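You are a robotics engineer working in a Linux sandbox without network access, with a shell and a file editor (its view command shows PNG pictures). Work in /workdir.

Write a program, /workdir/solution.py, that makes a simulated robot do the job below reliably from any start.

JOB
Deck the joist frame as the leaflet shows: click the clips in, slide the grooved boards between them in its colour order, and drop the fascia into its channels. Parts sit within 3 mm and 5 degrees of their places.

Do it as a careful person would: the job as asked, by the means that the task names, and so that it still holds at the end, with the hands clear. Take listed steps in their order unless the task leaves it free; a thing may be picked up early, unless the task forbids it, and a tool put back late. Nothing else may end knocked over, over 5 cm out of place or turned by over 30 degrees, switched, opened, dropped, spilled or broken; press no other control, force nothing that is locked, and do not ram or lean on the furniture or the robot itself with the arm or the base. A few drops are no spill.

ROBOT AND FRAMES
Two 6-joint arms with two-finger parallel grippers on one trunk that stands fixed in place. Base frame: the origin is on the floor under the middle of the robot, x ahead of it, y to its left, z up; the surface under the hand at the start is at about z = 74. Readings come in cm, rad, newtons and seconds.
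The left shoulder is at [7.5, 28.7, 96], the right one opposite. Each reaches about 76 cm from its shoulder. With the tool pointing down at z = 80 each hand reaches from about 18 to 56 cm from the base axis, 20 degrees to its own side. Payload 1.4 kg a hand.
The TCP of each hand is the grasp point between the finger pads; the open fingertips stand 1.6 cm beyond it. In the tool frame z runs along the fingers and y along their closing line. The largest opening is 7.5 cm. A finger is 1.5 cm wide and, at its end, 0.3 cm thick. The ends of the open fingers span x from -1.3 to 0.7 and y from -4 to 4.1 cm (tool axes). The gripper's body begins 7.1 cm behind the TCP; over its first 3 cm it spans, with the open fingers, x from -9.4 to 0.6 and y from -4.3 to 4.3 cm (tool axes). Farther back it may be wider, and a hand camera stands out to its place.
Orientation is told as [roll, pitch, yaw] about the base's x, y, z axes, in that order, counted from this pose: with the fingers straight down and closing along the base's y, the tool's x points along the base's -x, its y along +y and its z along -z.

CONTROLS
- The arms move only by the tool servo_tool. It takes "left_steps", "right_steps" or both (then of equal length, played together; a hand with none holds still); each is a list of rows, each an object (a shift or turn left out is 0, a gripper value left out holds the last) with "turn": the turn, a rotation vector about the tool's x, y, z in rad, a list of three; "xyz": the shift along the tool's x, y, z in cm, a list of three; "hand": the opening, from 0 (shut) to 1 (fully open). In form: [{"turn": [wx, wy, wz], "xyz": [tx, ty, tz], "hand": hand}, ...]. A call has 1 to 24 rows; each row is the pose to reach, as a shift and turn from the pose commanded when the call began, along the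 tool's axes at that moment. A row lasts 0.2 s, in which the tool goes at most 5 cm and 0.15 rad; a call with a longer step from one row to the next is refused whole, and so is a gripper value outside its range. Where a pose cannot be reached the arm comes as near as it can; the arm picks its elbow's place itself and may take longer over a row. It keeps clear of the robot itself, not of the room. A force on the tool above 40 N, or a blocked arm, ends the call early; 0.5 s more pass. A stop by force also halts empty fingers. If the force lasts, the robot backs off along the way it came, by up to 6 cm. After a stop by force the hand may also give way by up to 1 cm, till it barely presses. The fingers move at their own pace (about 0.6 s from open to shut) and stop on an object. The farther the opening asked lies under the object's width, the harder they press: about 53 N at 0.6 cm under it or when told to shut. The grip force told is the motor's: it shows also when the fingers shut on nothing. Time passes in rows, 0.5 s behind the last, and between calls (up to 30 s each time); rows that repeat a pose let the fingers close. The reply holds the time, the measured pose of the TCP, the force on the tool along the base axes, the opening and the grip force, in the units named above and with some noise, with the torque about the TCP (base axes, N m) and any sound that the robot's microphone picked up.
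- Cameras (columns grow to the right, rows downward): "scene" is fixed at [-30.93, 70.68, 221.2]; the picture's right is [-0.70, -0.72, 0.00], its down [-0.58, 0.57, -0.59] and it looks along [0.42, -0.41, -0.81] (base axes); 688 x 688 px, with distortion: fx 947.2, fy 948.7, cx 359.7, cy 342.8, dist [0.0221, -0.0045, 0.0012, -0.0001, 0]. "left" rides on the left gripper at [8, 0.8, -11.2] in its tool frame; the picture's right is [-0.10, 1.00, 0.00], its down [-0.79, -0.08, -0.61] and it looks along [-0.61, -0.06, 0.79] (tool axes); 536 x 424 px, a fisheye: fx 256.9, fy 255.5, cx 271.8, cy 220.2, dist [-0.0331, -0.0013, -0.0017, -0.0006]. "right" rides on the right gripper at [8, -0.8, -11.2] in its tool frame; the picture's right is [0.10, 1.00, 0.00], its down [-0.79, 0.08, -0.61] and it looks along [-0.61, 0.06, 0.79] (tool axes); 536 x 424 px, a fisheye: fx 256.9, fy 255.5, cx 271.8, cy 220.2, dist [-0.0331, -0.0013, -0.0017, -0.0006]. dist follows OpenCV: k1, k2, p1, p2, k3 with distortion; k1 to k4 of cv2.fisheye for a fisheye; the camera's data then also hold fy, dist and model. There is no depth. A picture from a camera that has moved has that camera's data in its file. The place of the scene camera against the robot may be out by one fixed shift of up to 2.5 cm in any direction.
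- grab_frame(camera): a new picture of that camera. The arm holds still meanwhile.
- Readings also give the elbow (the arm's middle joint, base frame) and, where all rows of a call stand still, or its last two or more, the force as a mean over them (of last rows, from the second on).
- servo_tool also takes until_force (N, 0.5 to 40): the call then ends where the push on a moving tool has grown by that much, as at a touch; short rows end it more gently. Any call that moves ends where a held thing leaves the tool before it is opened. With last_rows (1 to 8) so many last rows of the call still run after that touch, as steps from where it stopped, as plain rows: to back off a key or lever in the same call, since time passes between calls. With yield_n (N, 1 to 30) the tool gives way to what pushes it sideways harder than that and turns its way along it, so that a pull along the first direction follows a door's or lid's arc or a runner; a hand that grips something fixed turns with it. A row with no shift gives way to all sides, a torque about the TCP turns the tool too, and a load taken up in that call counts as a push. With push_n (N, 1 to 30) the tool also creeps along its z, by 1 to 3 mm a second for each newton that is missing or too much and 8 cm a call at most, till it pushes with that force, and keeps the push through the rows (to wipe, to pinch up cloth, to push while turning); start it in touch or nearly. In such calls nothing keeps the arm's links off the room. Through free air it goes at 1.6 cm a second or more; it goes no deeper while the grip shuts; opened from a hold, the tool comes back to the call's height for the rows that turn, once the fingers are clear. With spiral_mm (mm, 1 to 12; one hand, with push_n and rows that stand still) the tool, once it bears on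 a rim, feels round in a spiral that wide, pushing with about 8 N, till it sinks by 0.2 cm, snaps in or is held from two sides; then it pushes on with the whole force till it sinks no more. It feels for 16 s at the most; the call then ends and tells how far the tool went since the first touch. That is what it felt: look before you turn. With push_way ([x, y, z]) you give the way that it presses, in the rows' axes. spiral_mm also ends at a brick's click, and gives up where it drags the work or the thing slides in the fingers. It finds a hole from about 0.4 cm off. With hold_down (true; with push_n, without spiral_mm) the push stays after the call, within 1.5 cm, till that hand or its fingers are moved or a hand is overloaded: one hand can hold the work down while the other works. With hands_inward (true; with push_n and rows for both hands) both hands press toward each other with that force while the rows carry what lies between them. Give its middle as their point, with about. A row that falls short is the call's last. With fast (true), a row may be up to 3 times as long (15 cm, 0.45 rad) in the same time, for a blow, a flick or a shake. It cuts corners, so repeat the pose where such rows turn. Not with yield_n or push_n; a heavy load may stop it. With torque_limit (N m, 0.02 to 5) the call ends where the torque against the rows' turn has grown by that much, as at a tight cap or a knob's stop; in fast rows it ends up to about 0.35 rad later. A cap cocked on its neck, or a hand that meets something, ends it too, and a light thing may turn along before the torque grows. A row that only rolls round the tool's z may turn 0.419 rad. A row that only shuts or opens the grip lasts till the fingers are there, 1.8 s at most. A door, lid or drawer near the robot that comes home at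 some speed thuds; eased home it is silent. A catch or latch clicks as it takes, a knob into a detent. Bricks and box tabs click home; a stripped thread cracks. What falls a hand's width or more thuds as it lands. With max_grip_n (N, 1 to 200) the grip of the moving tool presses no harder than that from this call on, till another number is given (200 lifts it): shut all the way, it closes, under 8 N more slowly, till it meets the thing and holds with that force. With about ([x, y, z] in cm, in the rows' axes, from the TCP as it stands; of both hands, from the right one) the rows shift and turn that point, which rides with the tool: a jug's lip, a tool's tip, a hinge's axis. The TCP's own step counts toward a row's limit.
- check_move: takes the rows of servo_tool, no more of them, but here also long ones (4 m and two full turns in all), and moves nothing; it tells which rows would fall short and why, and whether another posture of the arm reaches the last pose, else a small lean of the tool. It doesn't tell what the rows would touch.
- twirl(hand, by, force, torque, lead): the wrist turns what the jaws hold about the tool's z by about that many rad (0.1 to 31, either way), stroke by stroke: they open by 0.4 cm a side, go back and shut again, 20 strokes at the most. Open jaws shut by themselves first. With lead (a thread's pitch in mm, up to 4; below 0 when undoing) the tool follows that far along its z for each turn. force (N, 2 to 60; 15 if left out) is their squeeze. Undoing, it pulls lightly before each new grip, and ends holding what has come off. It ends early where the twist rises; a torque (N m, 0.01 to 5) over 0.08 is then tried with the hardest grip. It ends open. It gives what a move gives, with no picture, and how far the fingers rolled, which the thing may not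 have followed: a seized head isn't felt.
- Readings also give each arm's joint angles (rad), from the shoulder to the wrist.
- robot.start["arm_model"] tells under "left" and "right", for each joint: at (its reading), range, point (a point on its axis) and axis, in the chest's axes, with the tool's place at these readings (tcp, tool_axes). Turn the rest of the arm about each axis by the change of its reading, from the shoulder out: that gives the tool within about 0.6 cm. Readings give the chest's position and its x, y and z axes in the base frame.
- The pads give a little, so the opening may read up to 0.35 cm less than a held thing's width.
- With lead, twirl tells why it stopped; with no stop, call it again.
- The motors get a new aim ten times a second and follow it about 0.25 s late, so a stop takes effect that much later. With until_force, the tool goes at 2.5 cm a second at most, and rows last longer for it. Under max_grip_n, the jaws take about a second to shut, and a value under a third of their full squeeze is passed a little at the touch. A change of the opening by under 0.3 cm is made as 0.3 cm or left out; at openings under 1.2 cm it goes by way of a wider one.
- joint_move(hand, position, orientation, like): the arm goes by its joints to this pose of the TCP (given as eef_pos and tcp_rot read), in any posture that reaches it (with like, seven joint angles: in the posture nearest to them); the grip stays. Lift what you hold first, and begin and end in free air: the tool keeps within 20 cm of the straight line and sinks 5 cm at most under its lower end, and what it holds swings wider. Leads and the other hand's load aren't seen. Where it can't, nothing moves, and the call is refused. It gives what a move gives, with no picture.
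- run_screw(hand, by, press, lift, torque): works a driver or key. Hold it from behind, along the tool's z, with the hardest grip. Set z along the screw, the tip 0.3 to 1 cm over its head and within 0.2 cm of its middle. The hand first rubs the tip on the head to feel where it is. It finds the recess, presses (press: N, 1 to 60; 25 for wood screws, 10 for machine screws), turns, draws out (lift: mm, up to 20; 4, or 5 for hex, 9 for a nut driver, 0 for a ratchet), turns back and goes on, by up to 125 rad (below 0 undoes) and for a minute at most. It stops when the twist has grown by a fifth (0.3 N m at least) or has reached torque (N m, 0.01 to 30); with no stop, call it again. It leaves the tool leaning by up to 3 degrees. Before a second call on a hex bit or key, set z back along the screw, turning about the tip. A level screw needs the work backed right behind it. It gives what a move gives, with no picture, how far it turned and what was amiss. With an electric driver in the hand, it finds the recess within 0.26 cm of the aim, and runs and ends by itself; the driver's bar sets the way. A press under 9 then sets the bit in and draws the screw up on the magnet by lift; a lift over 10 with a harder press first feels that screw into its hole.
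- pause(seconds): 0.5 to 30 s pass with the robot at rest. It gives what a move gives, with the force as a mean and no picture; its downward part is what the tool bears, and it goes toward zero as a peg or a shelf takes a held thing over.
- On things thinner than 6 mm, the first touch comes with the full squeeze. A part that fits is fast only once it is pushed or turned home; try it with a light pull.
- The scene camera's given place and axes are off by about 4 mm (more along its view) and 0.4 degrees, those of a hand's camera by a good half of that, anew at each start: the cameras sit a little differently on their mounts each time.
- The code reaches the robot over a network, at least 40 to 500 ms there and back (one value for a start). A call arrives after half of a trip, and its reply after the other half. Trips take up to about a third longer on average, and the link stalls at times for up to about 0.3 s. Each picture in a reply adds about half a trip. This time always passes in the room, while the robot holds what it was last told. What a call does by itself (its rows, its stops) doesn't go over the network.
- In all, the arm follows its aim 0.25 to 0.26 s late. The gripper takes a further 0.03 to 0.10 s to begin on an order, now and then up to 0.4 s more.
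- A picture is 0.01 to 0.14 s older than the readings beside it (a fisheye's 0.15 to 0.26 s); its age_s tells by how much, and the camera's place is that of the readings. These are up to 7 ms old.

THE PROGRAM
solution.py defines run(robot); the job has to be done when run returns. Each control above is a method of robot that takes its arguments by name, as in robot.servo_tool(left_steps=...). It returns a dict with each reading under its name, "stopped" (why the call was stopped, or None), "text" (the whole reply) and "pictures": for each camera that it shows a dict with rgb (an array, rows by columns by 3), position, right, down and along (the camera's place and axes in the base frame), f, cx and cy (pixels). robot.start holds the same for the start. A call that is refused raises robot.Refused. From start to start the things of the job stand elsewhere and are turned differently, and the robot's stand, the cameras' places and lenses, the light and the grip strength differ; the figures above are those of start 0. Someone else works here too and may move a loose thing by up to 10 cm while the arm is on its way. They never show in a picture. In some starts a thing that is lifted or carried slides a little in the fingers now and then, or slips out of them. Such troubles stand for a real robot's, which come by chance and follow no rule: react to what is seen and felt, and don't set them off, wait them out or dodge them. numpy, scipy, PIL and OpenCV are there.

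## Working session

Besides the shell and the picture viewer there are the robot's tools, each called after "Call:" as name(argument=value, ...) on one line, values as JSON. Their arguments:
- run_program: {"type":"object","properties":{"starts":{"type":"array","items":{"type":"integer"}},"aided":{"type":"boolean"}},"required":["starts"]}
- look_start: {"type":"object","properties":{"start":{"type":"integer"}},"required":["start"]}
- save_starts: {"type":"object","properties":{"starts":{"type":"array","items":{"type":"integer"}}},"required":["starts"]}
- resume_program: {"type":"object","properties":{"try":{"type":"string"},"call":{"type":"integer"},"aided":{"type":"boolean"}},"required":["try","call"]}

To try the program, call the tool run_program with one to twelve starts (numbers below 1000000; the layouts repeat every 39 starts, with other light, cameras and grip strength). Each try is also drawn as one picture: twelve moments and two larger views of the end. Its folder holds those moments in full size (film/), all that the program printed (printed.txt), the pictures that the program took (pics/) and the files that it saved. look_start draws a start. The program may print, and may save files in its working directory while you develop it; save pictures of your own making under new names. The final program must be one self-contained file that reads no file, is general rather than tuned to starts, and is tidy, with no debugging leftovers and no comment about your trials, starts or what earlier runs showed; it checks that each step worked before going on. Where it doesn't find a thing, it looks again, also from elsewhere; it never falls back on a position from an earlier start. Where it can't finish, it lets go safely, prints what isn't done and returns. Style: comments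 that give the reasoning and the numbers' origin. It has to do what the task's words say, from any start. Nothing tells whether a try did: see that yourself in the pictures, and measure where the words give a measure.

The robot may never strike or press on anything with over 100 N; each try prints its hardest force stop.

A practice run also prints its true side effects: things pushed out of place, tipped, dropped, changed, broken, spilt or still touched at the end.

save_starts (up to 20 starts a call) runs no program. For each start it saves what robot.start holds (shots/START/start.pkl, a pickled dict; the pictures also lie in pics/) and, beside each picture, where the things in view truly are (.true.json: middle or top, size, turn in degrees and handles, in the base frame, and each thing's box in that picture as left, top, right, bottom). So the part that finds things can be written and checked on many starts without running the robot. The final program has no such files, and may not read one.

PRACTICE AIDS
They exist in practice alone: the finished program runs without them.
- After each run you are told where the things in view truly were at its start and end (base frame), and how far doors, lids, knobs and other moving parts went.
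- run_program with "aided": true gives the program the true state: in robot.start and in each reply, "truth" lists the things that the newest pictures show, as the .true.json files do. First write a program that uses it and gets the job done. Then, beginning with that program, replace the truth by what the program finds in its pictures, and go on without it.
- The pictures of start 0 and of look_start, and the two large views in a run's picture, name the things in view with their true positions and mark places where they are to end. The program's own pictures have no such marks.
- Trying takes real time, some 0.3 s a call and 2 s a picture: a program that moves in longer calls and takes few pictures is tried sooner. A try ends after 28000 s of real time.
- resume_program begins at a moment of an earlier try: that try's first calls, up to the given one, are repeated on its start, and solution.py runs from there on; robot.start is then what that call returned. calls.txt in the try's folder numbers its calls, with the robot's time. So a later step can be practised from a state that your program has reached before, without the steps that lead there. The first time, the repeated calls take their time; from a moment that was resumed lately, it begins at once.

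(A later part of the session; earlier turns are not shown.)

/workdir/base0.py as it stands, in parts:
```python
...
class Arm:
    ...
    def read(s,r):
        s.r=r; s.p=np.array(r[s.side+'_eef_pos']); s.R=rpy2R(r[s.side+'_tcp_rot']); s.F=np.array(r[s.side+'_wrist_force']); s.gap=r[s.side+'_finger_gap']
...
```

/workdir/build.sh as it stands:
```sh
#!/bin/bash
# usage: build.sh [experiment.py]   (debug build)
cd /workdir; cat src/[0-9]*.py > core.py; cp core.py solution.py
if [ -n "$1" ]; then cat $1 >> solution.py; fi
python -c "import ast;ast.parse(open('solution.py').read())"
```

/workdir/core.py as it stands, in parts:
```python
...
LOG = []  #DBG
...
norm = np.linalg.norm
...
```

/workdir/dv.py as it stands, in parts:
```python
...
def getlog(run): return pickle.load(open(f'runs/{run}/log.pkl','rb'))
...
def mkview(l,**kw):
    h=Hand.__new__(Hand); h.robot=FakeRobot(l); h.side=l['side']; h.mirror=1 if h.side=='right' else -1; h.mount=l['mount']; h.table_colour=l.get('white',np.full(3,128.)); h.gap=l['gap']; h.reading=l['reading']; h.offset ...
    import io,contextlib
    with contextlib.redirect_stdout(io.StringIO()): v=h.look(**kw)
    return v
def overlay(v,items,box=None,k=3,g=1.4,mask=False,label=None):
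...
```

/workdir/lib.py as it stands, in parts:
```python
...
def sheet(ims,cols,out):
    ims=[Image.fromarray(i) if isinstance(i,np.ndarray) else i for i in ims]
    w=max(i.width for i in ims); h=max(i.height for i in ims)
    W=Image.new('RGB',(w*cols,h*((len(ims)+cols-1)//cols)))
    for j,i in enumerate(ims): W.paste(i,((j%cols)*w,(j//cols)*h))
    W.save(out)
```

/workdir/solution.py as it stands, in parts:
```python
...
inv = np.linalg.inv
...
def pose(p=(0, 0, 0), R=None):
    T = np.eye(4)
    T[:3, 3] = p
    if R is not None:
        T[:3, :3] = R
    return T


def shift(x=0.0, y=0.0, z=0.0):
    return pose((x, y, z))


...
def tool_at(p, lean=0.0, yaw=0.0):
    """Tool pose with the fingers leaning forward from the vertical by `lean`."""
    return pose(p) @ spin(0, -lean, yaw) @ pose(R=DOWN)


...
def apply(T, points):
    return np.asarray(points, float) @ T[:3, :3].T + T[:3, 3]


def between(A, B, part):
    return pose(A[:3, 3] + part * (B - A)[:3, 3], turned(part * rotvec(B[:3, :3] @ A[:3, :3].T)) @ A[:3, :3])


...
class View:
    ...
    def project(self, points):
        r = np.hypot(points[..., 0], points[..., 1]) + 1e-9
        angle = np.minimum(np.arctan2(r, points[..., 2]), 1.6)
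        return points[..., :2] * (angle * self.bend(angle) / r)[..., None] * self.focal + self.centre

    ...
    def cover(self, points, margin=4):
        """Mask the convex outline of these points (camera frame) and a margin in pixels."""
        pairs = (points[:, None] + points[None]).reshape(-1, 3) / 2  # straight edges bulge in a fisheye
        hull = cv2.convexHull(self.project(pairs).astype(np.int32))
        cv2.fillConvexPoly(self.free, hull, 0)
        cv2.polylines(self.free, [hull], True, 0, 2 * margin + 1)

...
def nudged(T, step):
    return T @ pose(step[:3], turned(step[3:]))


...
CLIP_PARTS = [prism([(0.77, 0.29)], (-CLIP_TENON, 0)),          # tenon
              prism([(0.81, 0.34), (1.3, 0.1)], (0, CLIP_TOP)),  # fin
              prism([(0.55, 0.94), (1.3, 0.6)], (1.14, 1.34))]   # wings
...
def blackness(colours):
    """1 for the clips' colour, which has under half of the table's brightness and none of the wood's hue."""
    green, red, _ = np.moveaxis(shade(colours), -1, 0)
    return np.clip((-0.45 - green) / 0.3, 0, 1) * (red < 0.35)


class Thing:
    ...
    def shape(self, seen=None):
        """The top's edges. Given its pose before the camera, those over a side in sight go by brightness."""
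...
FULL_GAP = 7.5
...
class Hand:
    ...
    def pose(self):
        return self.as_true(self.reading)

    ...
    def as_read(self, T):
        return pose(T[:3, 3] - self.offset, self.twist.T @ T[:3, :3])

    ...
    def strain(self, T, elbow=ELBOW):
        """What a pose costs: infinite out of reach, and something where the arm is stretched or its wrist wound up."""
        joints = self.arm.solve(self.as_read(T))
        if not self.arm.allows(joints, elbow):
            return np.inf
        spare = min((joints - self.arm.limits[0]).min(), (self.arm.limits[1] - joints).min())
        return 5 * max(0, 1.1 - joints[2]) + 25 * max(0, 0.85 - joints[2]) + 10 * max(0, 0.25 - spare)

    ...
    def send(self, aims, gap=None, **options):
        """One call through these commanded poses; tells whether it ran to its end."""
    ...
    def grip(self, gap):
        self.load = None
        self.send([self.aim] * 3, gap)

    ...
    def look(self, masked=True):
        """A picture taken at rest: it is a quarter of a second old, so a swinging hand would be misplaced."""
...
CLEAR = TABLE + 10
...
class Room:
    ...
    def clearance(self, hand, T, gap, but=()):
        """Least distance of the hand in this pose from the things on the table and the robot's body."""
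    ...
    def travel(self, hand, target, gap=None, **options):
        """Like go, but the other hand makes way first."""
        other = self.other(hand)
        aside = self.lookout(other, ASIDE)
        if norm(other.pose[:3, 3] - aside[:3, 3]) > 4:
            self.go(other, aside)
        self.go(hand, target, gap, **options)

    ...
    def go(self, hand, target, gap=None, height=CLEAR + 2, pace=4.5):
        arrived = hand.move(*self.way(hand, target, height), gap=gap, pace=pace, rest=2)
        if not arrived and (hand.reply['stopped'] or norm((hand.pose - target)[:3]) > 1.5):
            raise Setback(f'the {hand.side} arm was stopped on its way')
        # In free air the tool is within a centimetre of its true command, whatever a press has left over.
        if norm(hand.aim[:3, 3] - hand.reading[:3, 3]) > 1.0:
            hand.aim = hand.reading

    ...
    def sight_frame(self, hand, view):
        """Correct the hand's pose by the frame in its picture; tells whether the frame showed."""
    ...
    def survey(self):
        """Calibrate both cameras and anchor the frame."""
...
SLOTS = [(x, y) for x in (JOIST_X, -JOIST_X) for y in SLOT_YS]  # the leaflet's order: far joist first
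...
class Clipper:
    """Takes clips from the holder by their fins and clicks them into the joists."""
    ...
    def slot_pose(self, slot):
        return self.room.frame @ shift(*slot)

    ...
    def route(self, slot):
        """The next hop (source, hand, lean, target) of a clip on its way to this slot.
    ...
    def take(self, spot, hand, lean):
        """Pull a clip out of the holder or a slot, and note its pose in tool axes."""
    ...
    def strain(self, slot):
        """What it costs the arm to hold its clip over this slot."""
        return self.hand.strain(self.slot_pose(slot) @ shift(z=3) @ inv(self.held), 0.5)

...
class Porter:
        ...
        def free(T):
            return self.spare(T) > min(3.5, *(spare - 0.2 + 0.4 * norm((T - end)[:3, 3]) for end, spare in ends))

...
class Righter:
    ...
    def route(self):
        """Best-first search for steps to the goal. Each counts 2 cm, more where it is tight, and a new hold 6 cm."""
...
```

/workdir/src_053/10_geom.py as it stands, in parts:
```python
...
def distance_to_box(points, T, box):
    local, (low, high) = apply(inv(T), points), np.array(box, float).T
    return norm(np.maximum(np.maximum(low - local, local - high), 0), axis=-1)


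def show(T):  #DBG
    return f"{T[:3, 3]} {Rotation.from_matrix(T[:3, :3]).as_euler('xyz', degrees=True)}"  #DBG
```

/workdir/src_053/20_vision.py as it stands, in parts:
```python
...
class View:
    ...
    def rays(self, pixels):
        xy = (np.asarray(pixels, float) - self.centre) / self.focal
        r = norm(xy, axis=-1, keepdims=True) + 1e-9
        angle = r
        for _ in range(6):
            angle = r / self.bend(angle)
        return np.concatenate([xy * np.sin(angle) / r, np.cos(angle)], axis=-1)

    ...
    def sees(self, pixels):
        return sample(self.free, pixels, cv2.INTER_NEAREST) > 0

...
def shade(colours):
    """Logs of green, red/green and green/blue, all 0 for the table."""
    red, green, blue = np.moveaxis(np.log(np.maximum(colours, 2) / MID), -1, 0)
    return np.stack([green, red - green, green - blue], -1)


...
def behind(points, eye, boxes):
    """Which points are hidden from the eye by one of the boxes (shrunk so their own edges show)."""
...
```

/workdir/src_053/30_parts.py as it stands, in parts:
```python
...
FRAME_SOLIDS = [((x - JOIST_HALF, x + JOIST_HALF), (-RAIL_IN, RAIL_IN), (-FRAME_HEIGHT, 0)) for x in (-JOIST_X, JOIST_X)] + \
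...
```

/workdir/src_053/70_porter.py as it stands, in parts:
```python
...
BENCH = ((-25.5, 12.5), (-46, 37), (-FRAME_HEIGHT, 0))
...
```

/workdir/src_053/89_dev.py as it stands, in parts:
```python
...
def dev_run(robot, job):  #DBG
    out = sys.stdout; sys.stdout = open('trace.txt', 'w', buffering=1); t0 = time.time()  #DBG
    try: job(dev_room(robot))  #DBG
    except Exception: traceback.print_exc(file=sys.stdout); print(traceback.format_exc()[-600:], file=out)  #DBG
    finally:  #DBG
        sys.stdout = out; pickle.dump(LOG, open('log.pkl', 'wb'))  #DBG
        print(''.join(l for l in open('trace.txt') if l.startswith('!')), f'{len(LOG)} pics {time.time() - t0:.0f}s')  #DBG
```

```bash
cd /workdir && cp solution.py safe_054.py && cat > src/62_strays.py <<'E'
# ---------------------------------------------------------------------------
# A clip that has fallen
# ---------------------------------------------------------------------------

WAIST = shift(z=1.24)  # amid a clip's wings; a fallen clip's pose is told by this point


def match_clip(sights, guess, slack):
    """The pose in which a clip's silhouettes cover the most black and the least else, and their net share of black.

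    A sight is a view, its camera's pose, and an image that is 1 on black, -1 off it and 0 where nothing can show.
    """
    points, ends = np.vstack(CLIP_PARTS) - WAIST[:3, 3], np.cumsum([len(part) for part in CLIP_PARTS])[:-1]
    spread, draw, best = np.repeat([slack[0], np.radians(slack[1])], 3), np.random.default_rng(0).normal, guess[None]
    for most, count, keep in ((np.inf, 4000, 100), (0.3, 2500, 40), (0.15, 1500, 10), (0.07, 800, 4), (0.03, 400, 1)):  # cm and rad
        steps = draw(size=(count, 6)) * np.minimum(spread, most)
        tries = np.vstack([best, [nudged(T, step) for T, step in zip(itertools.cycle(best), steps)]])
        covered, areas = np.zeros((2, len(tries)))
        for view, camera, black in sights:
            seen = inv(camera) @ tries
            pixels = view.project(points @ seen[:, :3, :3].transpose(0, 2, 1) + seen[:, None, :3, 3])
            for k, flat in enumerate(np.clip(np.round(pixels), 0, np.array(black.shape[::-1]) - 1).astype(np.int32)):
                (left, top), (right, bottom) = flat.min(0), flat.max(0) + 1
                mask = np.zeros((bottom - top, right - left), np.uint8)
                for part in np.split(flat - (left, top), ends):
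                    cv2.fillConvexPoly(mask, cv2.convexHull(part), 1)
                covered[k] += (mask * black[top:bottom, left:right]).sum()
                areas[k] += mask.sum()
        order = np.argsort(-covered)[:keep]
        best = tries[order]
    return best[0], covered[order[0]] / areas[order[0]]


class Gleaner:
    """Finds a fallen clip and gets it back into a hand, held by its fin."""

    def __init__(self, room):
        self.room, self.T = room, None

    def sight(self, hand):
        room, view = self.room, hand.look()
        room.sight_frame(hand, view)
        standing = [room.frame @ shift(*slot) for slot in room.parked + room.clicked]
        standing += [room.holder.T @ shift(*seat) for seat in room.holder.seats if room.holder.T is not None]
        for T, part in itertools.product(standing, CLIP_PARTS[1:]):
            view.cover(apply(inv(hand.camera) @ T, part), 3)
        LOG[-1].update(camera=hand.camera, free=view.free.copy(), frame=room.frame, things=[(t.T, t.box) for t in room.loose if t.T is not None])  #DBG
        return view, hand.camera, (2 * blackness(view.colour) - 1) * view.free

    def overlook(self, spot):
        """Two sights of this spot, 12 cm apart and as steeply from above as an arm can stand."""
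        room = self.room
        for ahead, lean in ((5, 0), (0, 0), (2, 15), (0, 30), (-4, 40), (-12, 40)):
            tools = [tool_at((spot[0] + ahead, spot[1] + aside, CLEAR + 2), lean) for aside in (-6, 6)]
            costs = {hand: sum(hand.strain(T) + 10 * (room.clearance(hand, T, FULL_GAP) < 2) for T in tools) + 0.1 * hand.mirror * spot[1]
                     for hand in room.hands}
            hand, sights = min(costs, key=costs.get), []
            if costs[hand] < 6:
                for T in tools:
                    room.travel(hand, T, FULL_GAP)
                    sights.append(self.sight(hand))
                return sights
        return []


E
cat > x17.py <<'E'
def drop(room, frac, height):
    c = Clipper(room); slot = SLOTS[4 + int(os.getcwd().split('_start')[-1]) % 4]
    source, hand, lean, target = c.route(slot); c.take(source, hand, lean)
    a = hand.pose; b = c.slot_pose(target) @ shift(z=4.5) @ inv(c.held); b = shift(-4 * (frac > .7) * -1) @ b
    T = between(a, b, frac); T[2, 3] = height
    before = between(a, b, max(0, frac - .1)); before[2, 3] = height
    room.go(hand, before, height=height); hand.load = None
    hand.send([hand.as_read(between(before, T, p)) for p in (.25, .5, .75, 1)], 3.5); hand.grip(3.5)
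    return hand.pose[:3, 3]
def job(room):
    room.survey(); n = int(os.getcwd().split('_start')[-1]); rng = np.random.default_rng(n)
    frac = (0, .1, .2, .5, .9, 1)[n % 6]
    spot = drop(room, frac, 88 if frac > .3 else rng.uniform(83, 87))
    g = Gleaner(room); g.overlook(spot)
    print('!', frac, spot, [(t['centre'], t['yaw'], t['tilt']) for t in LOG[-1]['truth'] if t['name'] == 'black deck clip' and abs(t['centre'][2] - 76.6) + t['tilt'] > .15])
def run(robot): dev_run(robot, job)
E
./build.sh x17.py
```

```text
(no output)
```

```bash
cd /workdir && python - <<'E'
s=open('x17.py').read()
i=s.index('def job'); j=s.index('def run')
s=s[:i]+'''def job(room):
    room.survey(); n = int(os.getcwd().split('_start')[-1]); rng = np.random.default_rng(n)
    for frac in (1, .5 + .3 * (n % 2), .2, 0):
        try: spot = drop(room, frac, 88 if frac > .3 else rng.uniform(83, 87))
        except Setback as e: print('!', e); continue
        g = Gleaner(room); s = g.overlook(spot)
        LOG[-1].update(spot=spot, n=len(s))
    print('!', [(t['centre'], t['tilt']) for t in LOG[-1]['truth'] if t['name'] == 'black deck clip' and abs(t['centre'][2] - 76.6) + t['tilt'] > .15])
'''+s[j:]
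open('x17.py','w').write(s)
E
./build.sh x17.py
```

```text
(no output)
```

Call:
run_program(starts=[300,303,306,309,313,317], aided=true)

```text
start 300: the program ran to its end; ended at 111 s after 72 calls; force stops 0; side effects: none; picture: runs/055_start300/film.png
truly, at the start (base frame, cm): grey grooved board middle [58.7, 26.5, 75.2], turned -94.0 degrees; beige grooved board middle [60.8, 36.8, 75.2], turned 91.0 degrees; red grooved board middle [38.5, 34.8, 75.2], turned -37.0 degrees; white fascia board middle [36.8, -16.2, 77.7], turned -95.0 degrees; black deck clip middle [51.6, -15.6, 76.6], turned -110.0 degrees; black deck clip middle [50.3, -19.2, 76.6], turned -110.0 degrees; black deck clip middle [49.1, -22.8, 76.6], turned -110.0 degrees; black deck clip middle [47.8, -26.3, 76.6], turned -110.0 degrees; black deck clip middle [56.3, -17.3, 76.6], turned -110.0 degrees; black deck clip middle [55.1, -20.9, 76.6], turned -110.0 degrees; black deck clip middle [53.8, -24.4, 76.6], turned -110.0 degrees; black deck clip middle [52.5, -28.0, 76.6], turned -110.0 degrees; folded blue t-shirt middle [44.8, -60.2, 77.1], turned -89.0 degrees; folded blue t-shirt middle [45.1, -59.8, 75.0], turned -91.0 degrees; clip holder middle [52.1, -21.8, 75.0], turned -110.0 degrees
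truly, at the end (base frame, cm): grey grooved board middle [58.7, 26.5, 75.2], turned -94.0 degrees; beige grooved board middle [60.8, 36.8, 75.2], turned 91.0 degrees; red grooved board middle [38.5, 34.8, 75.2], turned -37.0 degrees; white fascia board middle [36.8, -16.2, 77.7], turned -95.0 degrees; black deck clip middle [52.9, -0.9, 75.8], turned -92.0 degrees; black deck clip middle [49.4, -11.2, 75.8], turned -102.0 degrees; black deck clip middle [48.4, -20.4, 77.8], turned -108.0 degrees; black deck clip middle [41.0, -24.0, 74.8], turned -81.0 degrees; black deck clip middle [56.0, -17.2, 76.6], turned -110.0 degrees; black deck clip middle [54.7, -20.8, 76.6], turned -110.0 degrees; black deck clip middle [53.4, -24.3, 76.6], turned -110.0 degrees; black deck clip middle [52.1, -27.9, 76.6], turned -110.0 degrees; clip holder middle [51.7, -21.7, 75.0], turned -110.0 degrees; deck leaflet middle [79.5, -2.5, 87.3], turned -85.0 degrees; orange border piece middle [47.2, 53.9, 75.1], turned -1.0 degrees; brown border piece middle [47.2, 60.5, 75.1], turned 1.0 degrees
! 64.0 ['heard: thud']
! [([52.9, -0.9, 75.8], 0), ([49.4, -11.2, 75.8], 0), ([48.4, -20.4, 77.8], 0), ([41.0, -24.0, 74.8], 74)]
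 21 pics 111s

start 303: the program ran to its end; ended at 96 s after 63 calls; force stops 0; side effects: none; picture: runs/055_start303/film.png
truly, at the start (base frame, cm): grey grooved board middle [46.2, 31.5, 75.2], turned -97.0 degrees; beige grooved board middle [50.8, 41.1, 75.2], turned -93.0 degrees; red grooved board middle [32.9, 37.4, 75.2], turned 0.0 degrees; white fascia board middle [23.6, -16.8, 77.7], turned -82.0 degrees; black deck clip middle [35.2, -13.0, 76.6], turned -74.0 degrees; black deck clip middle [36.2, -16.7, 76.6], turned -74.0 degrees; black deck clip middle [37.3, -20.3, 76.6], turned -74.0 degrees; black deck clip middle [38.4, -23.9, 76.6], turned -74.0 degrees; black deck clip middle [40.0, -11.6, 76.6], turned -74.0 degrees; black deck clip middle [41.0, -15.2, 76.6], turned -74.0 degrees; black deck clip middle [42.1, -18.9, 76.6], turned -74.0 degrees; black deck clip middle [43.2, -22.5, 76.6], turned -74.0 degrees; clip holder middle [39.2, -17.8, 75.0], turned -74.0 degrees; deck leaflet middle [68.7, 11.2, 87.3], turned -92.0 degrees; folded blue t-shirt middle [34.8, -55.2, 77.1], turned -89.0 degrees
truly, at the end (base frame, cm): grey grooved board middle [46.2, 31.5, 75.2], turned -97.0 degrees; beige grooved board middle [50.8, 41.1, 75.2], turned -93.0 degrees; red grooved board middle [32.9, 37.4, 75.2], turned 0.0 degrees; white fascia board middle [23.6, -16.8, 77.7], turned -82.0 degrees; black deck clip middle [42.8, 1.4, 74.8], turned -136.0 degrees; black deck clip middle [40.4, -4.9, 75.8], turned -85.0 degrees; black deck clip middle [36.9, -18.6, 77.8], turned -75.0 degrees; black deck clip middle [49.9, -27.1, 74.8], turned -170.0 degrees; black deck clip middle [39.8, -11.6, 76.6], turned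 -74.0 degrees; black deck clip middle [40.9, -15.3, 76.6], turned -74.0 degrees; black deck clip middle [42.0, -18.9, 76.6], turned -74.0 degrees; black deck clip middle [43.1, -22.5, 76.6], turned -73.0 degrees; clip holder middle [39.1, -17.8, 75.0], turned -74.0 degrees; orange border piece middle [37.2, 58.9, 75.1], turned -1.0 degrees; brown border piece middle [37.2, 65.5, 75.1], turned 1.0 degrees; folded blue t-shirt middle [35.1, -54.8, 75.0], turned -91.0 degrees
! [([42.8, 1.4, 74.8], 74), ([40.4, -4.9, 75.8], 0), ([36.9, -18.6, 77.8], 0), ([49.9, -27.1, 74.8], 74)]
 20 pics 101s

start 306: the program ran to its end; ended at 103 s after 65 calls; force stops 0; side effects: none; picture: runs/055_start306/film.png
truly, at the start (base frame, cm): grey grooved board middle [59.1, 25.7, 75.2], turned -81.0 degrees; beige grooved board middle [59.4, 37.6, 75.2], turned 103.0 degrees; red grooved board middle [37.5, 22.5, 75.2], turned 99.0 degrees; white fascia board middle [33.8, -17.6, 77.7], turned -75.0 degrees; black deck clip middle [48.8, -16.2, 76.6], turned -109.0 degrees; black deck clip middle [47.5, -19.8, 76.6], turned -109.0 degrees; black deck clip middle [46.3, -23.4, 76.6], turned -109.0 degrees; black deck clip middle [45.0, -27.0, 76.6], turned -109.0 degrees; black deck clip middle [53.5, -17.9, 76.6], turned -109.0 degrees; black deck clip middle [52.2, -21.5, 76.6], turned -109.0 degrees; black deck clip middle [51.0, -25.1, 76.6], turned -109.0 degrees; black deck clip middle [49.7, -28.6, 76.6], turned -109.0 degrees; clip holder middle [49.2, -22.4, 75.0], turned -109.0 degrees
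truly, at the end (base frame, cm): grey grooved board middle [59.1, 25.7, 75.2], turned -81.0 degrees; beige grooved board middle [59.4, 37.6, 75.2], turned 103.0 degrees; red grooved board middle [37.5, 22.5, 75.2], turned 99.0 degrees; white fascia board middle [33.8, -17.6, 77.7], turned -75.0 degrees; black deck clip middle [52.1, -0.9, 75.8], turned -91.0 degrees; black deck clip middle [41.9, -15.8, 74.8], turned 114.0 degrees; black deck clip middle [45.6, -21.2, 77.8], turned -106.0 degrees; black deck clip middle [46.5, -27.7, 77.3], turned -111.0 degrees; black deck clip middle [53.0, -18.1, 76.6], turned -108.0 degrees; black deck clip middle [51.8, -21.7, 76.6], turned -108.0 degrees; black deck clip middle [50.6, -25.2, 76.6], turned -109.0 degrees; black deck clip middle [49.5, -28.9, 76.6], turned -108.0 degrees; clip holder middle [48.8, -22.7, 75.0], turned -108.0 degrees; orange border piece middle [47.2, 53.9, 75.1], turned -1.0 degrees; brown border piece middle [47.2, 60.5, 75.1], turned 1.0 degrees; deck leaflet middle [80.6, 3.4, 87.3], turned -93.0 degrees
! [([52.1, -0.9, 75.8], 0), ([41.9, -15.8, 74.8], 74), ([45.6, -21.2, 77.8], 0), ([46.5, -27.7, 77.3], 90)]
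 20 pics 92s

start 309: the program ran to its end; ended at 100 s after 63 calls; force stops 0; side effects: none; picture: runs/055_start309/film.png
truly, at the start (base frame, cm): grey grooved board middle [45.7, 17.4, 75.2], turned -88.0 degrees; beige grooved board middle [51.2, 27.6, 75.2], turned -109.0 degrees; red grooved board middle [30.0, 21.3, 75.2], turned -10.0 degrees; white fascia board middle [24.9, -25.5, 77.7], turned -61.0 degrees; black deck clip middle [41.2, -28.7, 76.6], turned -105.0 degrees; black deck clip middle [40.2, -32.4, 76.6], turned -105.0 degrees; black deck clip middle [39.2, -36.1, 76.6], turned -105.0 degrees; black deck clip middle [38.3, -39.8, 76.6], turned -105.0 degrees; black deck clip middle [46.1, -30.0, 76.6], turned -105.0 degrees; black deck clip middle [45.1, -33.7, 76.6], turned -105.0 degrees; black deck clip middle [44.1, -37.4, 76.6], turned -105.0 degrees; black deck clip middle [43.1, -41.1, 76.6], turned -105.0 degrees; clip holder middle [42.2, -34.9, 75.0], turned -105.0 degrees; deck leaflet middle [66.1, -10.1, 87.3], turned -88.0 degrees; folded blue t-shirt middle [34.7, -70.2, 77.1], turned -89.0 degrees; folded blue t-shirt middle [35.0, -69.8, 75.0], turned -91.0 degrees
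truly, at the end (base frame, cm): grey grooved board middle [45.7, 17.4, 75.2], turned -88.0 degrees; beige grooved board middle [51.2, 27.6, 75.2], turned -109.0 degrees; red grooved board middle [30.0, 21.3, 75.2], turned -10.0 degrees; white fascia board middle [24.9, -25.5, 77.7], turned -61.0 degrees; black deck clip middle [42.2, -5.9, 74.8], turned -90.0 degrees; black deck clip middle [41.9, -13.8, 74.8], turned -39.0 degrees; black deck clip middle [30.6, -30.1, 75.3], turned -111.0 degrees; black deck clip middle [34.6, -44.3, 74.8], turned 106.0 degrees; black deck clip middle [45.7, -30.0, 76.6], turned -105.0 degrees; black deck clip middle [44.8, -33.7, 76.6], turned -105.0 degrees; black deck clip middle [43.8, -37.3, 76.6], turned -105.0 degrees; black deck clip middle [42.8, -41.0, 76.6], turned -105.0 degrees; clip holder middle [41.9, -34.9, 75.0], turned -105.0 degrees; orange border piece middle [37.2, 43.9, 75.1], turned -1.0 degrees; brown border piece middle [37.2, 50.5, 75.1], turned 1.0 degrees; brown border piece middle [37.2, 57.1, 75.1], turned 1.0 degrees
! 28.6 ['heard: thud']
! [([42.2, -5.9, 74.8], 74), ([41.9, -13.8, 74.8], 74), ([30.6, -30.1, 75.3], 90), ([34.6, -44.3, 74.8], 74)]
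 20 pics 94s

start 313: the program ran to its end; ended at 157 s after 71 calls; force stops 0; side effects: none; picture: runs/055_start313/film.png
truly, at the start (base frame, cm): grey grooved board middle [54.5, 26.0, 75.2], turned -96.0 degrees; beige grooved board middle [67.2, 35.1, 75.2], turned -98.0 degrees; red grooved board middle [34.0, 25.9, 75.2], turned -14.0 degrees; white fascia board middle [33.8, -10.9, 77.7], turned -68.0 degrees; black deck clip middle [50.3, -13.5, 76.6], turned -98.0 degrees; black deck clip middle [49.8, -17.2, 76.6], turned -98.0 degrees; black deck clip middle [49.2, -21.0, 76.6], turned -98.0 degrees; black deck clip middle [48.7, -24.8, 76.6], turned -98.0 degrees; black deck clip middle [55.3, -14.2, 76.6], turned -98.0 degrees; black deck clip middle [54.7, -17.9, 76.6], turned -98.0 degrees; black deck clip middle [54.2, -21.7, 76.6], turned -98.0 degrees; black deck clip middle [53.7, -25.5, 76.6], turned -98.0 degrees; folded blue t-shirt middle [44.8, -60.2, 77.1], turned -89.0 degrees; folded blue t-shirt middle [45.1, -59.8, 75.0], turned -91.0 degrees
truly, at the end (base frame, cm): grey grooved board middle [54.5, 26.0, 75.2], turned -96.0 degrees; beige grooved board middle [67.2, 35.1, 75.2], turned -98.0 degrees; red grooved board middle [34.0, 25.9, 75.2], turned -14.0 degrees; white fascia board middle [33.8, -10.9, 77.7], turned -68.0 degrees; black deck clip middle [52.6, -1.8, 75.8], turned 148.0 degrees; black deck clip middle [53.0, 8.7, 74.8], turned 172.0 degrees; black deck clip middle [48.5, -18.3, 77.8], turned -97.0 degrees; black deck clip middle [49.9, -21.8, 76.8], turned 179.0 degrees; black deck clip middle [54.9, -14.2, 76.6], turned -98.0 degrees; black deck clip middle [54.4, -17.9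, 76.6], turned -98.0 degrees; black deck clip middle [53.9, -21.7, 76.6], turned -98.0 degrees; black deck clip middle [53.4, -25.4, 76.6], turned -98.0 degrees; clip holder middle [51.7, -19.5, 75.0], turned -98.0 degrees; orange border piece middle [47.2, 53.9, 75.1], turned -1.0 degrees; deck leaflet middle [80.1, 5.6, 87.3], turned -95.0 degrees; folded blue t-shirt middle [45.1, -59.8, 75.0], turned -91.0 degrees
! 34.3 ['heard: thud']
! [([52.6, -1.8, 75.8], 180), ([53.0, 8.7, 74.8], 74), ([48.5, -18.3, 77.8], 0), ([49.9, -21.8, 76.8], 74)]
 20 pics 144s

start 317: the program ran to its end; ended at 115 s after 68 calls; force stops 0; side effects: none; picture: runs/055_start317/film.png
truly, at the start (base frame, cm): grey grooved board middle [46.1, 33.2, 75.2], turned -94.0 degrees; beige grooved board middle [55.3, 44.5, 75.2], turned -87.0 degrees; red grooved board middle [26.1, 31.7, 75.2], turned -4.0 degrees; white fascia board middle [25.0, -5.5, 77.7], turned -88.0 degrees; black deck clip middle [42.3, -11.9, 76.6], turned -130.0 degrees; black deck clip middle [39.9, -14.8, 76.6], turned -130.0 degrees; black deck clip middle [37.4, -17.7, 76.6], turned -130.0 degrees; black deck clip middle [35.0, -20.6, 76.6], turned -130.0 degrees; black deck clip middle [46.1, -15.1, 76.6], turned -130.0 degrees; black deck clip middle [43.7, -18.0, 76.6], turned -130.0 degrees; black deck clip middle [41.3, -20.9, 76.6], turned -130.0 degrees; black deck clip middle [38.9, -23.8, 76.6], turned -130.0 degrees; clip holder middle [40.6, -17.8, 75.0], turned -130.0 degrees
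truly, at the end (base frame, cm): grey grooved board middle [46.1, 33.2, 75.2], turned -94.0 degrees; beige grooved board middle [55.3, 44.5, 75.2], turned -87.0 degrees; red grooved board middle [26.1, 31.7, 75.2], turned -4.0 degrees; white fascia board middle [25.0, -5.5, 77.7], turned -88.0 degrees; black deck clip middle [43.0, 11.3, 74.8], turned -94.0 degrees; black deck clip middle [42.0, 4.3, 75.8], turned -102.0 degrees; black deck clip middle [37.5, -14.9, 77.8], turned -126.0 degrees; black deck clip middle [36.3, -19.9, 76.8], turned -129.0 degrees; black deck clip middle [46.0, -15.1, 76.6], turned -129.0 degrees; black deck clip middle [43.6, -18.1, 76.6], turned -130.0 degrees; black deck clip middle [41.2, -21.0, 76.6], turned -130.0 degrees; black deck clip middle [38.8, -23.9, 76.6], turned -130.0 degrees; clip holder middle [40.5, -17.9, 75.0], turned -130.0 degrees; deck leaflet middle [70.0, -3.3, 87.3], turned -85.0 degrees; orange border piece middle [37.2, 58.9, 75.1], turned -1.0 degrees; brown border piece middle [37.2, 65.5, 75.1], turned 1.0 degrees
! 25.3 ['heard: thud']
! 57.5 ['heard: thud']
! [([43.0, 11.3, 74.8], 74), ([42.0, 4.3, 75.8], 0), ([37.5, -14.9, 77.8], 0), ([36.3, -19.9, 76.8], 74)]
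 20 pics 111s
```

```bash
cd /workdir && cat > q12.py <<'E'
from dv import *
ims=[]
for run in ('055_start300','055_start309','055_start313'):
    L=getlog(run)
    idx=[i for i,l in enumerate(L) if 'spot' in l]
    print(run,[(i,L[i]['n'],L[i]['side']) for i in idx])
    for i in (idx[0],idx[3]):
        v=mkview(L[i]); im=overlay(v,[],(20,0,516,424),1.0,label=f'{run[9:]} {i}')
        b=(blackness(v.colour)*L[i]['free'])[::-1,::-1][:,20:516]
        im[...,0]=np.clip(im[...,0]+b*120,0,255); ims.append(im)
sheet(ims,3,'v/a.png')
E
python q12.py
```

```text
055_start300 [(7, 2, 'left'), (11, 2, 'right'), (15, 2, 'right'), (20, 2, 'right')]
055_start309 [(7, 2, 'right'), (11, 2, 'right'), (15, 2, 'right'), (19, 2, 'right')]
055_start313 [(7, 2, 'left'), (11, 2, 'left'), (15, 2, 'right'), (19, 2, 'right')]
```

View /workdir/v/a.png

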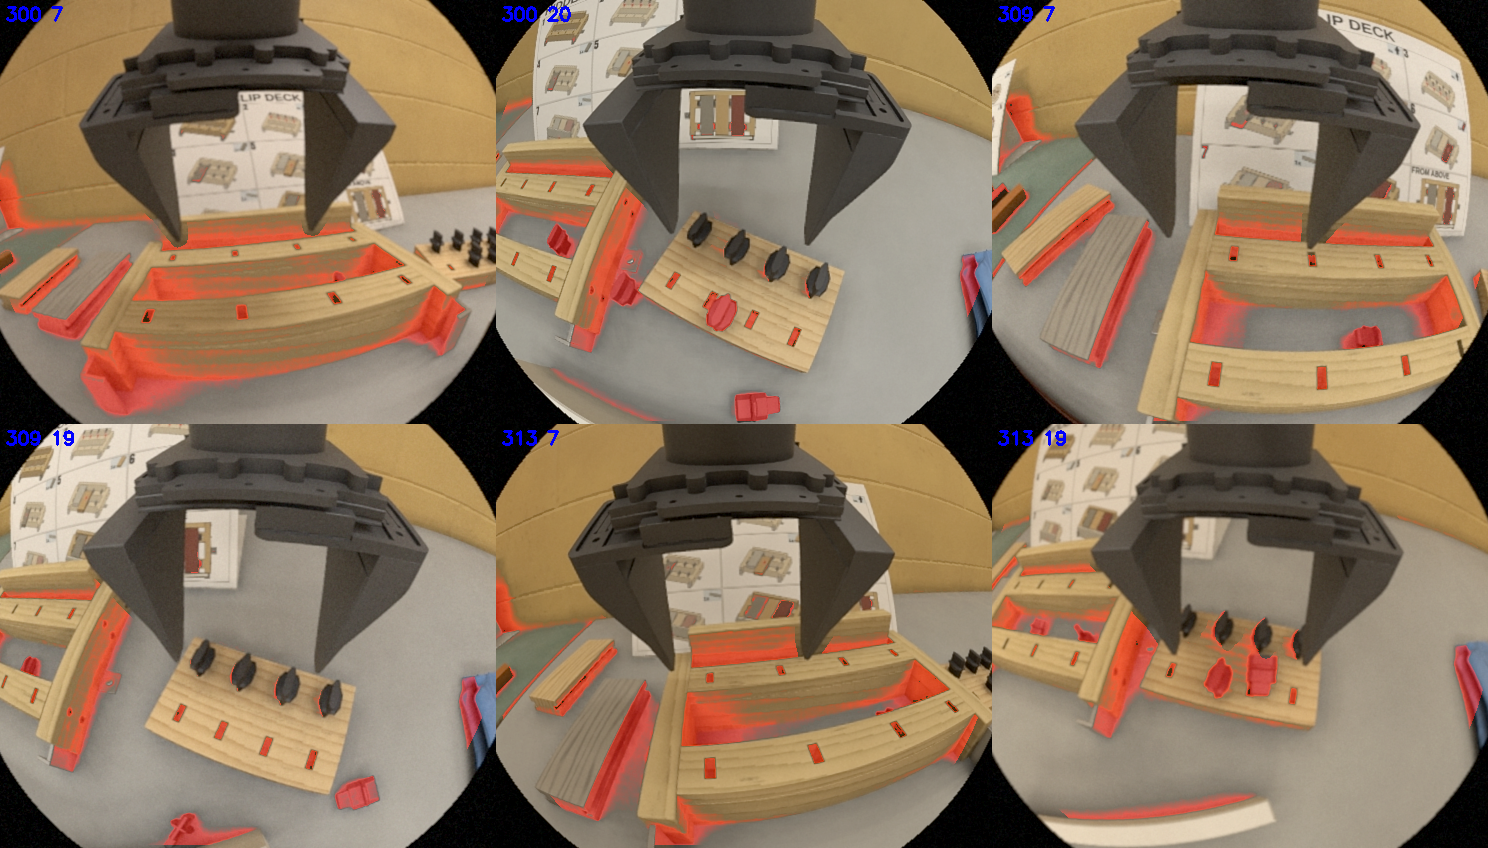

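```bash
cd /workdir && cat > q13.py <<'E'
from dv import *
import glob
A=[];B=[]
for run in sorted(glob.glob('runs/055*')):
    L=getlog(run[5:]); a=[];b=[]
    for l in L:
        if 'free' not in l: continue
        v=mkview(l); S=shade(v.colour); free=l['free'].copy(); 
        for t in l['truth']:
            if t['name']=='black deck clip':
                c=apply(inv(l['camera']),t['centre']); p=v.project(c).astype(int); r=int(2.6*256/norm(c))
                hid=behind(apply(inv(l['frame']),[t['centre']]),apply(inv(l['frame']),l['camera'][:3,3]),FRAME_SOLIDS)[0]
                if v.sees(p[None])[0] and not hid and 5<p[0]<530 and 5<p[1]<418: a.append(S[p[1]-2:p[1]+3,p[0]-2:p[0]+3].reshape(-1,3))
                cv2.circle(free,tuple(map(int,p)),r,0,-1)
        ys,xs=np.nonzero(free); rays=v.rays(np.c_[xs,ys])@l['camera'][:3,:3].T
        P=l['camera'][:3,3]+rays*((76-l['camera'][2,3])/np.minimum(rays[:,2],-1e-3))[:,None]
        ok=distance_to_box(P,l['frame'],BENCH)==0
        b.append(S[ys[ok],xs[ok]][::7])
    a=np.vstack(a);b=np.vstack(b); A.append(a);B.append(b)
    print(run[9:],'clip',np.quantile(a,[.05,.5,.9],axis=0).T.ravel())
A=np.vstack(A);B=np.vstack(B)
ge=np.arange(-2.4,-.39,.2); be=np.arange(-.3,1.21,.15)
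for M,n in((A,'clip'),(B,'other')):
    print(n,be); H=np.histogram2d(M[:,0],M[:,2],[ge,be])[0]/len(M)*1000
    for g,h in zip(ge,H): print(f'{g:.1f}',np.round(h).astype(int))
E
python q13.py
```

```text
start300 clip [-2.29 -1.51 -0.93 -0.    0.07  0.24 -0.06  0.03  0.39]
start303 clip [-2.01 -1.26 -0.88 -0.01  0.03  0.15 -0.08 -0.03  0.14]
start306 clip [-2.42 -1.57 -1.07  0.    0.1   0.27 -0.05  0.07  0.48]
start309 clip [-2.04 -1.43 -0.92 -0.01  0.05  0.16 -0.07 -0.    0.2 ]
start313 clip [-2.48 -1.49 -0.95 -0.    0.11  0.31 -0.06  0.11  0.61]
start317 clip [-2.1  -1.39 -0.91 -0.02  0.05  0.22 -0.08  0.02  0.34]
clip [-0.3  -0.15  0.    0.15  0.3   0.45  0.6   0.75  0.9   1.05  1.2 ]
-2.4 [0 0 4 4 4 6 4 3 1 0]
-2.2 [ 0  2 10 15 13  8  2  2  1  1]
-2.0 [ 0  5 29 35 14  5  2  1  1  0]
-1.8 [ 0 19 78 36  6  2  1  1  0  0]
-1.6 [  0  54 103  16   3   1   0   0   0   0]
-1.4 [  0 126  73   3   2   1   0   0   0   0]
-1.2 [  0 113  26   2   1   1   0   0   0   0]
-1.0 [ 0 70  4  2  2  1  0  0  0  0]
-0.8 [ 0 30  0  2  1  0  0  0  0  0]
-0.6 [0 0 0 2 2 0 0 0 0 0]
other [-0.3  -0.15  0.    0.15  0.3   0.45  0.6   0.75  0.9   1.05  1.2 ]
-2.4 [0 0 0 0 0 0 0 0 0 0]
-2.2 [0 0 0 0 0 0 0 0 0 0]
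-2.0 [0 0 0 0 0 0 0 0 0 0]
-1.8 [0 0 0 0 0 0 0 0 0 0]
-1.6 [0 0 0 1 0 0 0 0 0 0]
-1.4 [0 0 1 1 0 1 1 1 0 0]
-1.2 [0 0 2 1 1 5 3 1 0 0]
-1.0 [ 0  1  6  3  4 11  3  1  0  0]
-0.8 [ 0  3 13  4 10 19  2  0  0  0]
-0.6 [ 0 14 24  4 25 23  0  0  0  0]
```

```bash
cd /workdir && ls && wc -l src/*.py && cat src/62_strays.py && cat src/85_job.py
```

```text
acc.py
acc2.py
acc3.py
ba.pkl
ba.py
base0.py
build.sh
c1.py
c2.py
c3.py
c4.pkl
c4.py
c5.pkl
c5.py
c6.pkl
c6.py
c7.py
c8.py
c9.py
ch.py
cl.py
co.pkl
co.py
co2.pkl
co2.py
co3.py
co4.py
core.py
ctx.sh
distr.py
dv.py
e1.py
e2.py
e3.py
e4.py
e5.py
ed.py
edge.py
f0.py
f1.py
f2.py
f3.py
final.sh
fing.py
fing2.py
fpos.pkl
g1.py
g2.py
g3.py
g4.py
hull.py
k1.py
k10.py
k11.py
k12.py
k2.py
k9.py
kin.py
last.sh
lay.py
lib.py
m0.py
pf.py
pics
plan.out
plan.py
plan2.out
plan2.py
plan_b.out
q1.py
q10.py
q11.py
q12.py
q13.py
q2.py
q3.py
q4.py
q5.py
q6.py
q7.py
q8.py
q9.py
r1.py
re1.py
runs
s1.py
s2.py
s3.py
s4.py
s5.py
s6.py
s7.py
safe_054.py
shots
solution.py
src
src_027
src_031
src_036
src_038
src_039b
src_049
src_053
st.py
start0
t1.py
t2.py
t3.py
t4.py
t5.py
tr.py
v
vw.py
w1.py
w2.py
white.pkl
x10.py
x11.py
x12.py
x13.py
x14.py
x15.py
x16.py
x17.py
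x3.py
x4.py
x5.py
x6.py
x7.py
x8.py
x9.py
     5 src/00_head.py
   101 src/10_geom.py
   344 src/20_vision.py
   189 src/30_parts.py
   302 src/40_hand.py
   305 src/50_room.py
   202 src/60_clips.py
    65 src/62_strays.py
    82 src/65_watch.py
   259 src/70_porter.py
   280 src/75_boards.py
   114 src/78_fallen.py
   139 src/80_fascia.py
    40 src/85_job.py
    37 src/89_dev.py
  2464 total
# ---------------------------------------------------------------------------
# A clip that has fallen
# ---------------------------------------------------------------------------

WAIST = shift(z=1.24)  # amid a clip's wings; a fallen clip's pose is told by this point


def match_clip(sights, guess, slack):
    """The pose in which a clip's silhouettes cover the most black and the least else, and their net share of black.

    A sight is a view, its camera's pose, and an image that is 1 on black, -1 off it and 0 where nothing can show.
    """
    points, ends = np.vstack(CLIP_PARTS) - WAIST[:3, 3], np.cumsum([len(part) for part in CLIP_PARTS])[:-1]
    spread, draw, best = np.repeat([slack[0], np.radians(slack[1])], 3), np.random.default_rng(0).normal, guess[None]
    for most, count, keep in ((np.inf, 4000, 100), (0.3, 2500, 40), (0.15, 1500, 10), (0.07, 800, 4), (0.03, 400, 1)):  # cm and rad
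        steps = draw(size=(count, 6)) * np.minimum(spread, most)
        tries = np.vstack([best, [nudged(T, step) for T, step in zip(itertools.cycle(best), steps)]])
        covered, areas = np.zeros((2, len(tries)))
        for view, camera, black in sights:
            seen = inv(camera) @ tries
            pixels = view.project(points @ seen[:, :3, :3].transpose(0, 2, 1) + seen[:, None, :3, 3])
            for k, flat in enumerate(np.clip(np.round(pixels), 0, np.array(black.shape[::-1]) - 1).astype(np.int32)):
                (left, top), (right, bottom) = flat.min(0), flat.max(0) + 1
                mask = np.zeros((bottom - top, right - left), np.uint8)
                for part in np.split(flat - (left, top), ends):
                    cv2.fillConvexPoly(mask, cv2.convexHull(part), 1)
                covered[k] += (mask * black[top:bottom, left:right]).sum()
                areas[k] += mask.sum()
        order = np.argsort(-covered)[:keep]
        best = tries[order]
    return best[0], covered[order[0]] / areas[order[0]]


class Gleaner:
    """Finds a fallen clip and gets it back into a hand, held by its fin."""

    def __init__(self, room):
        self.room, self.T = room, None

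    def sight(self, hand):
        room, view = self.room, hand.look()
        room.sight_frame(hand, view)
        standing = [room.frame @ shift(*slot) for slot in room.parked + room.clicked]
        standing += [room.holder.T @ shift(*seat) for seat in room.holder.seats if room.holder.T is not None]
        for T, part in itertools.product(standing, CLIP_PARTS[1:]):
            view.cover(apply(inv(hand.camera) @ T, part), 3)
        LOG[-1].update(camera=hand.camera, free=view.free.copy(), frame=room.frame, things=[(t.T, t.box) for t in room.loose if t.T is not None])  #DBG
        return view, hand.camera, (2 * blackness(view.colour) - 1) * view.free

    def overlook(self, spot):
        """Two sights of this spot, 12 cm apart and as steeply from above as an arm can stand."""
        room = self.room
        for ahead, lean in ((5, 0), (0, 0), (2, 15), (0, 30), (-4, 40), (-12, 40)):
            tools = [tool_at((spot[0] + ahead, spot[1] + aside, CLEAR + 2), lean) for aside in (-6, 6)]
            costs = {hand: sum(hand.strain(T) + 10 * (room.clearance(hand, T, FULL_GAP) < 2) for T in tools) + 0.1 * hand.mirror * spot[1]
                     for hand in room.hands}
            hand, sights = min(costs, key=costs.get), []
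            if costs[hand] < 6:
                for T in tools:
                    room.travel(hand, T, FULL_GAP)
                    sights.append(self.sight(hand))
                return sights
        return []


# ---------------------------------------------------------------------------
# The job
# ---------------------------------------------------------------------------

def persist(room, step, porter=None, tries=6):
    """Try a step several times, with empty hands after each setback; tells whether it worked."""
    for _ in range(tries):
        try:
            if porter:
                porter.unload()
            step()
            return True
        except (Setback, room.left.robot.Refused) as setback:
            print(f'Setback: {setback}.')
            print('!', room.left.reply['time_s'], room.right.reply['time_s'], setback)  #DBG
    return False


def work(room):
    clipper, facer = Clipper(room), Facer(room)
    deckers = [Decker(room, board, lane) for board, lane in zip((room.grey, room.beige, room.red), LANES)]
    steps = [('finding the frame', room.survey, None)]
    steps += [(f'clip {k + 1}', functools.partial(clipper.fit, slot), None) for k, slot in enumerate(SLOTS)]
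    steps += [(f'the {decker.board.name}', decker.lay, decker.porter) for decker in deckers]
    steps += [('the fascia', facer.fit, facer.porter)]
    steps = [step for step in steps if step[0] not in room.__dict__.setdefault('done', [])]  #DBG
    while steps and persist(room, *steps[0][1:]):
        room.done.append(steps[0][0]); mark(room, steps[0][0])  #DBG
        steps.pop(0)
    for put_back in [clipper.put_back, facer.porter.unload] + [decker.porter.unload for decker in deckers]:
        persist(room, put_back)
    persist(room, room.withdraw)
    print('Not done: ' + ', '.join(step[0] for step in steps) + '.' if steps else 'The deck is done.')
    print('!', [step[0] for step in steps][:1])  #DBG


def run(robot):
    work(Room(robot))
```

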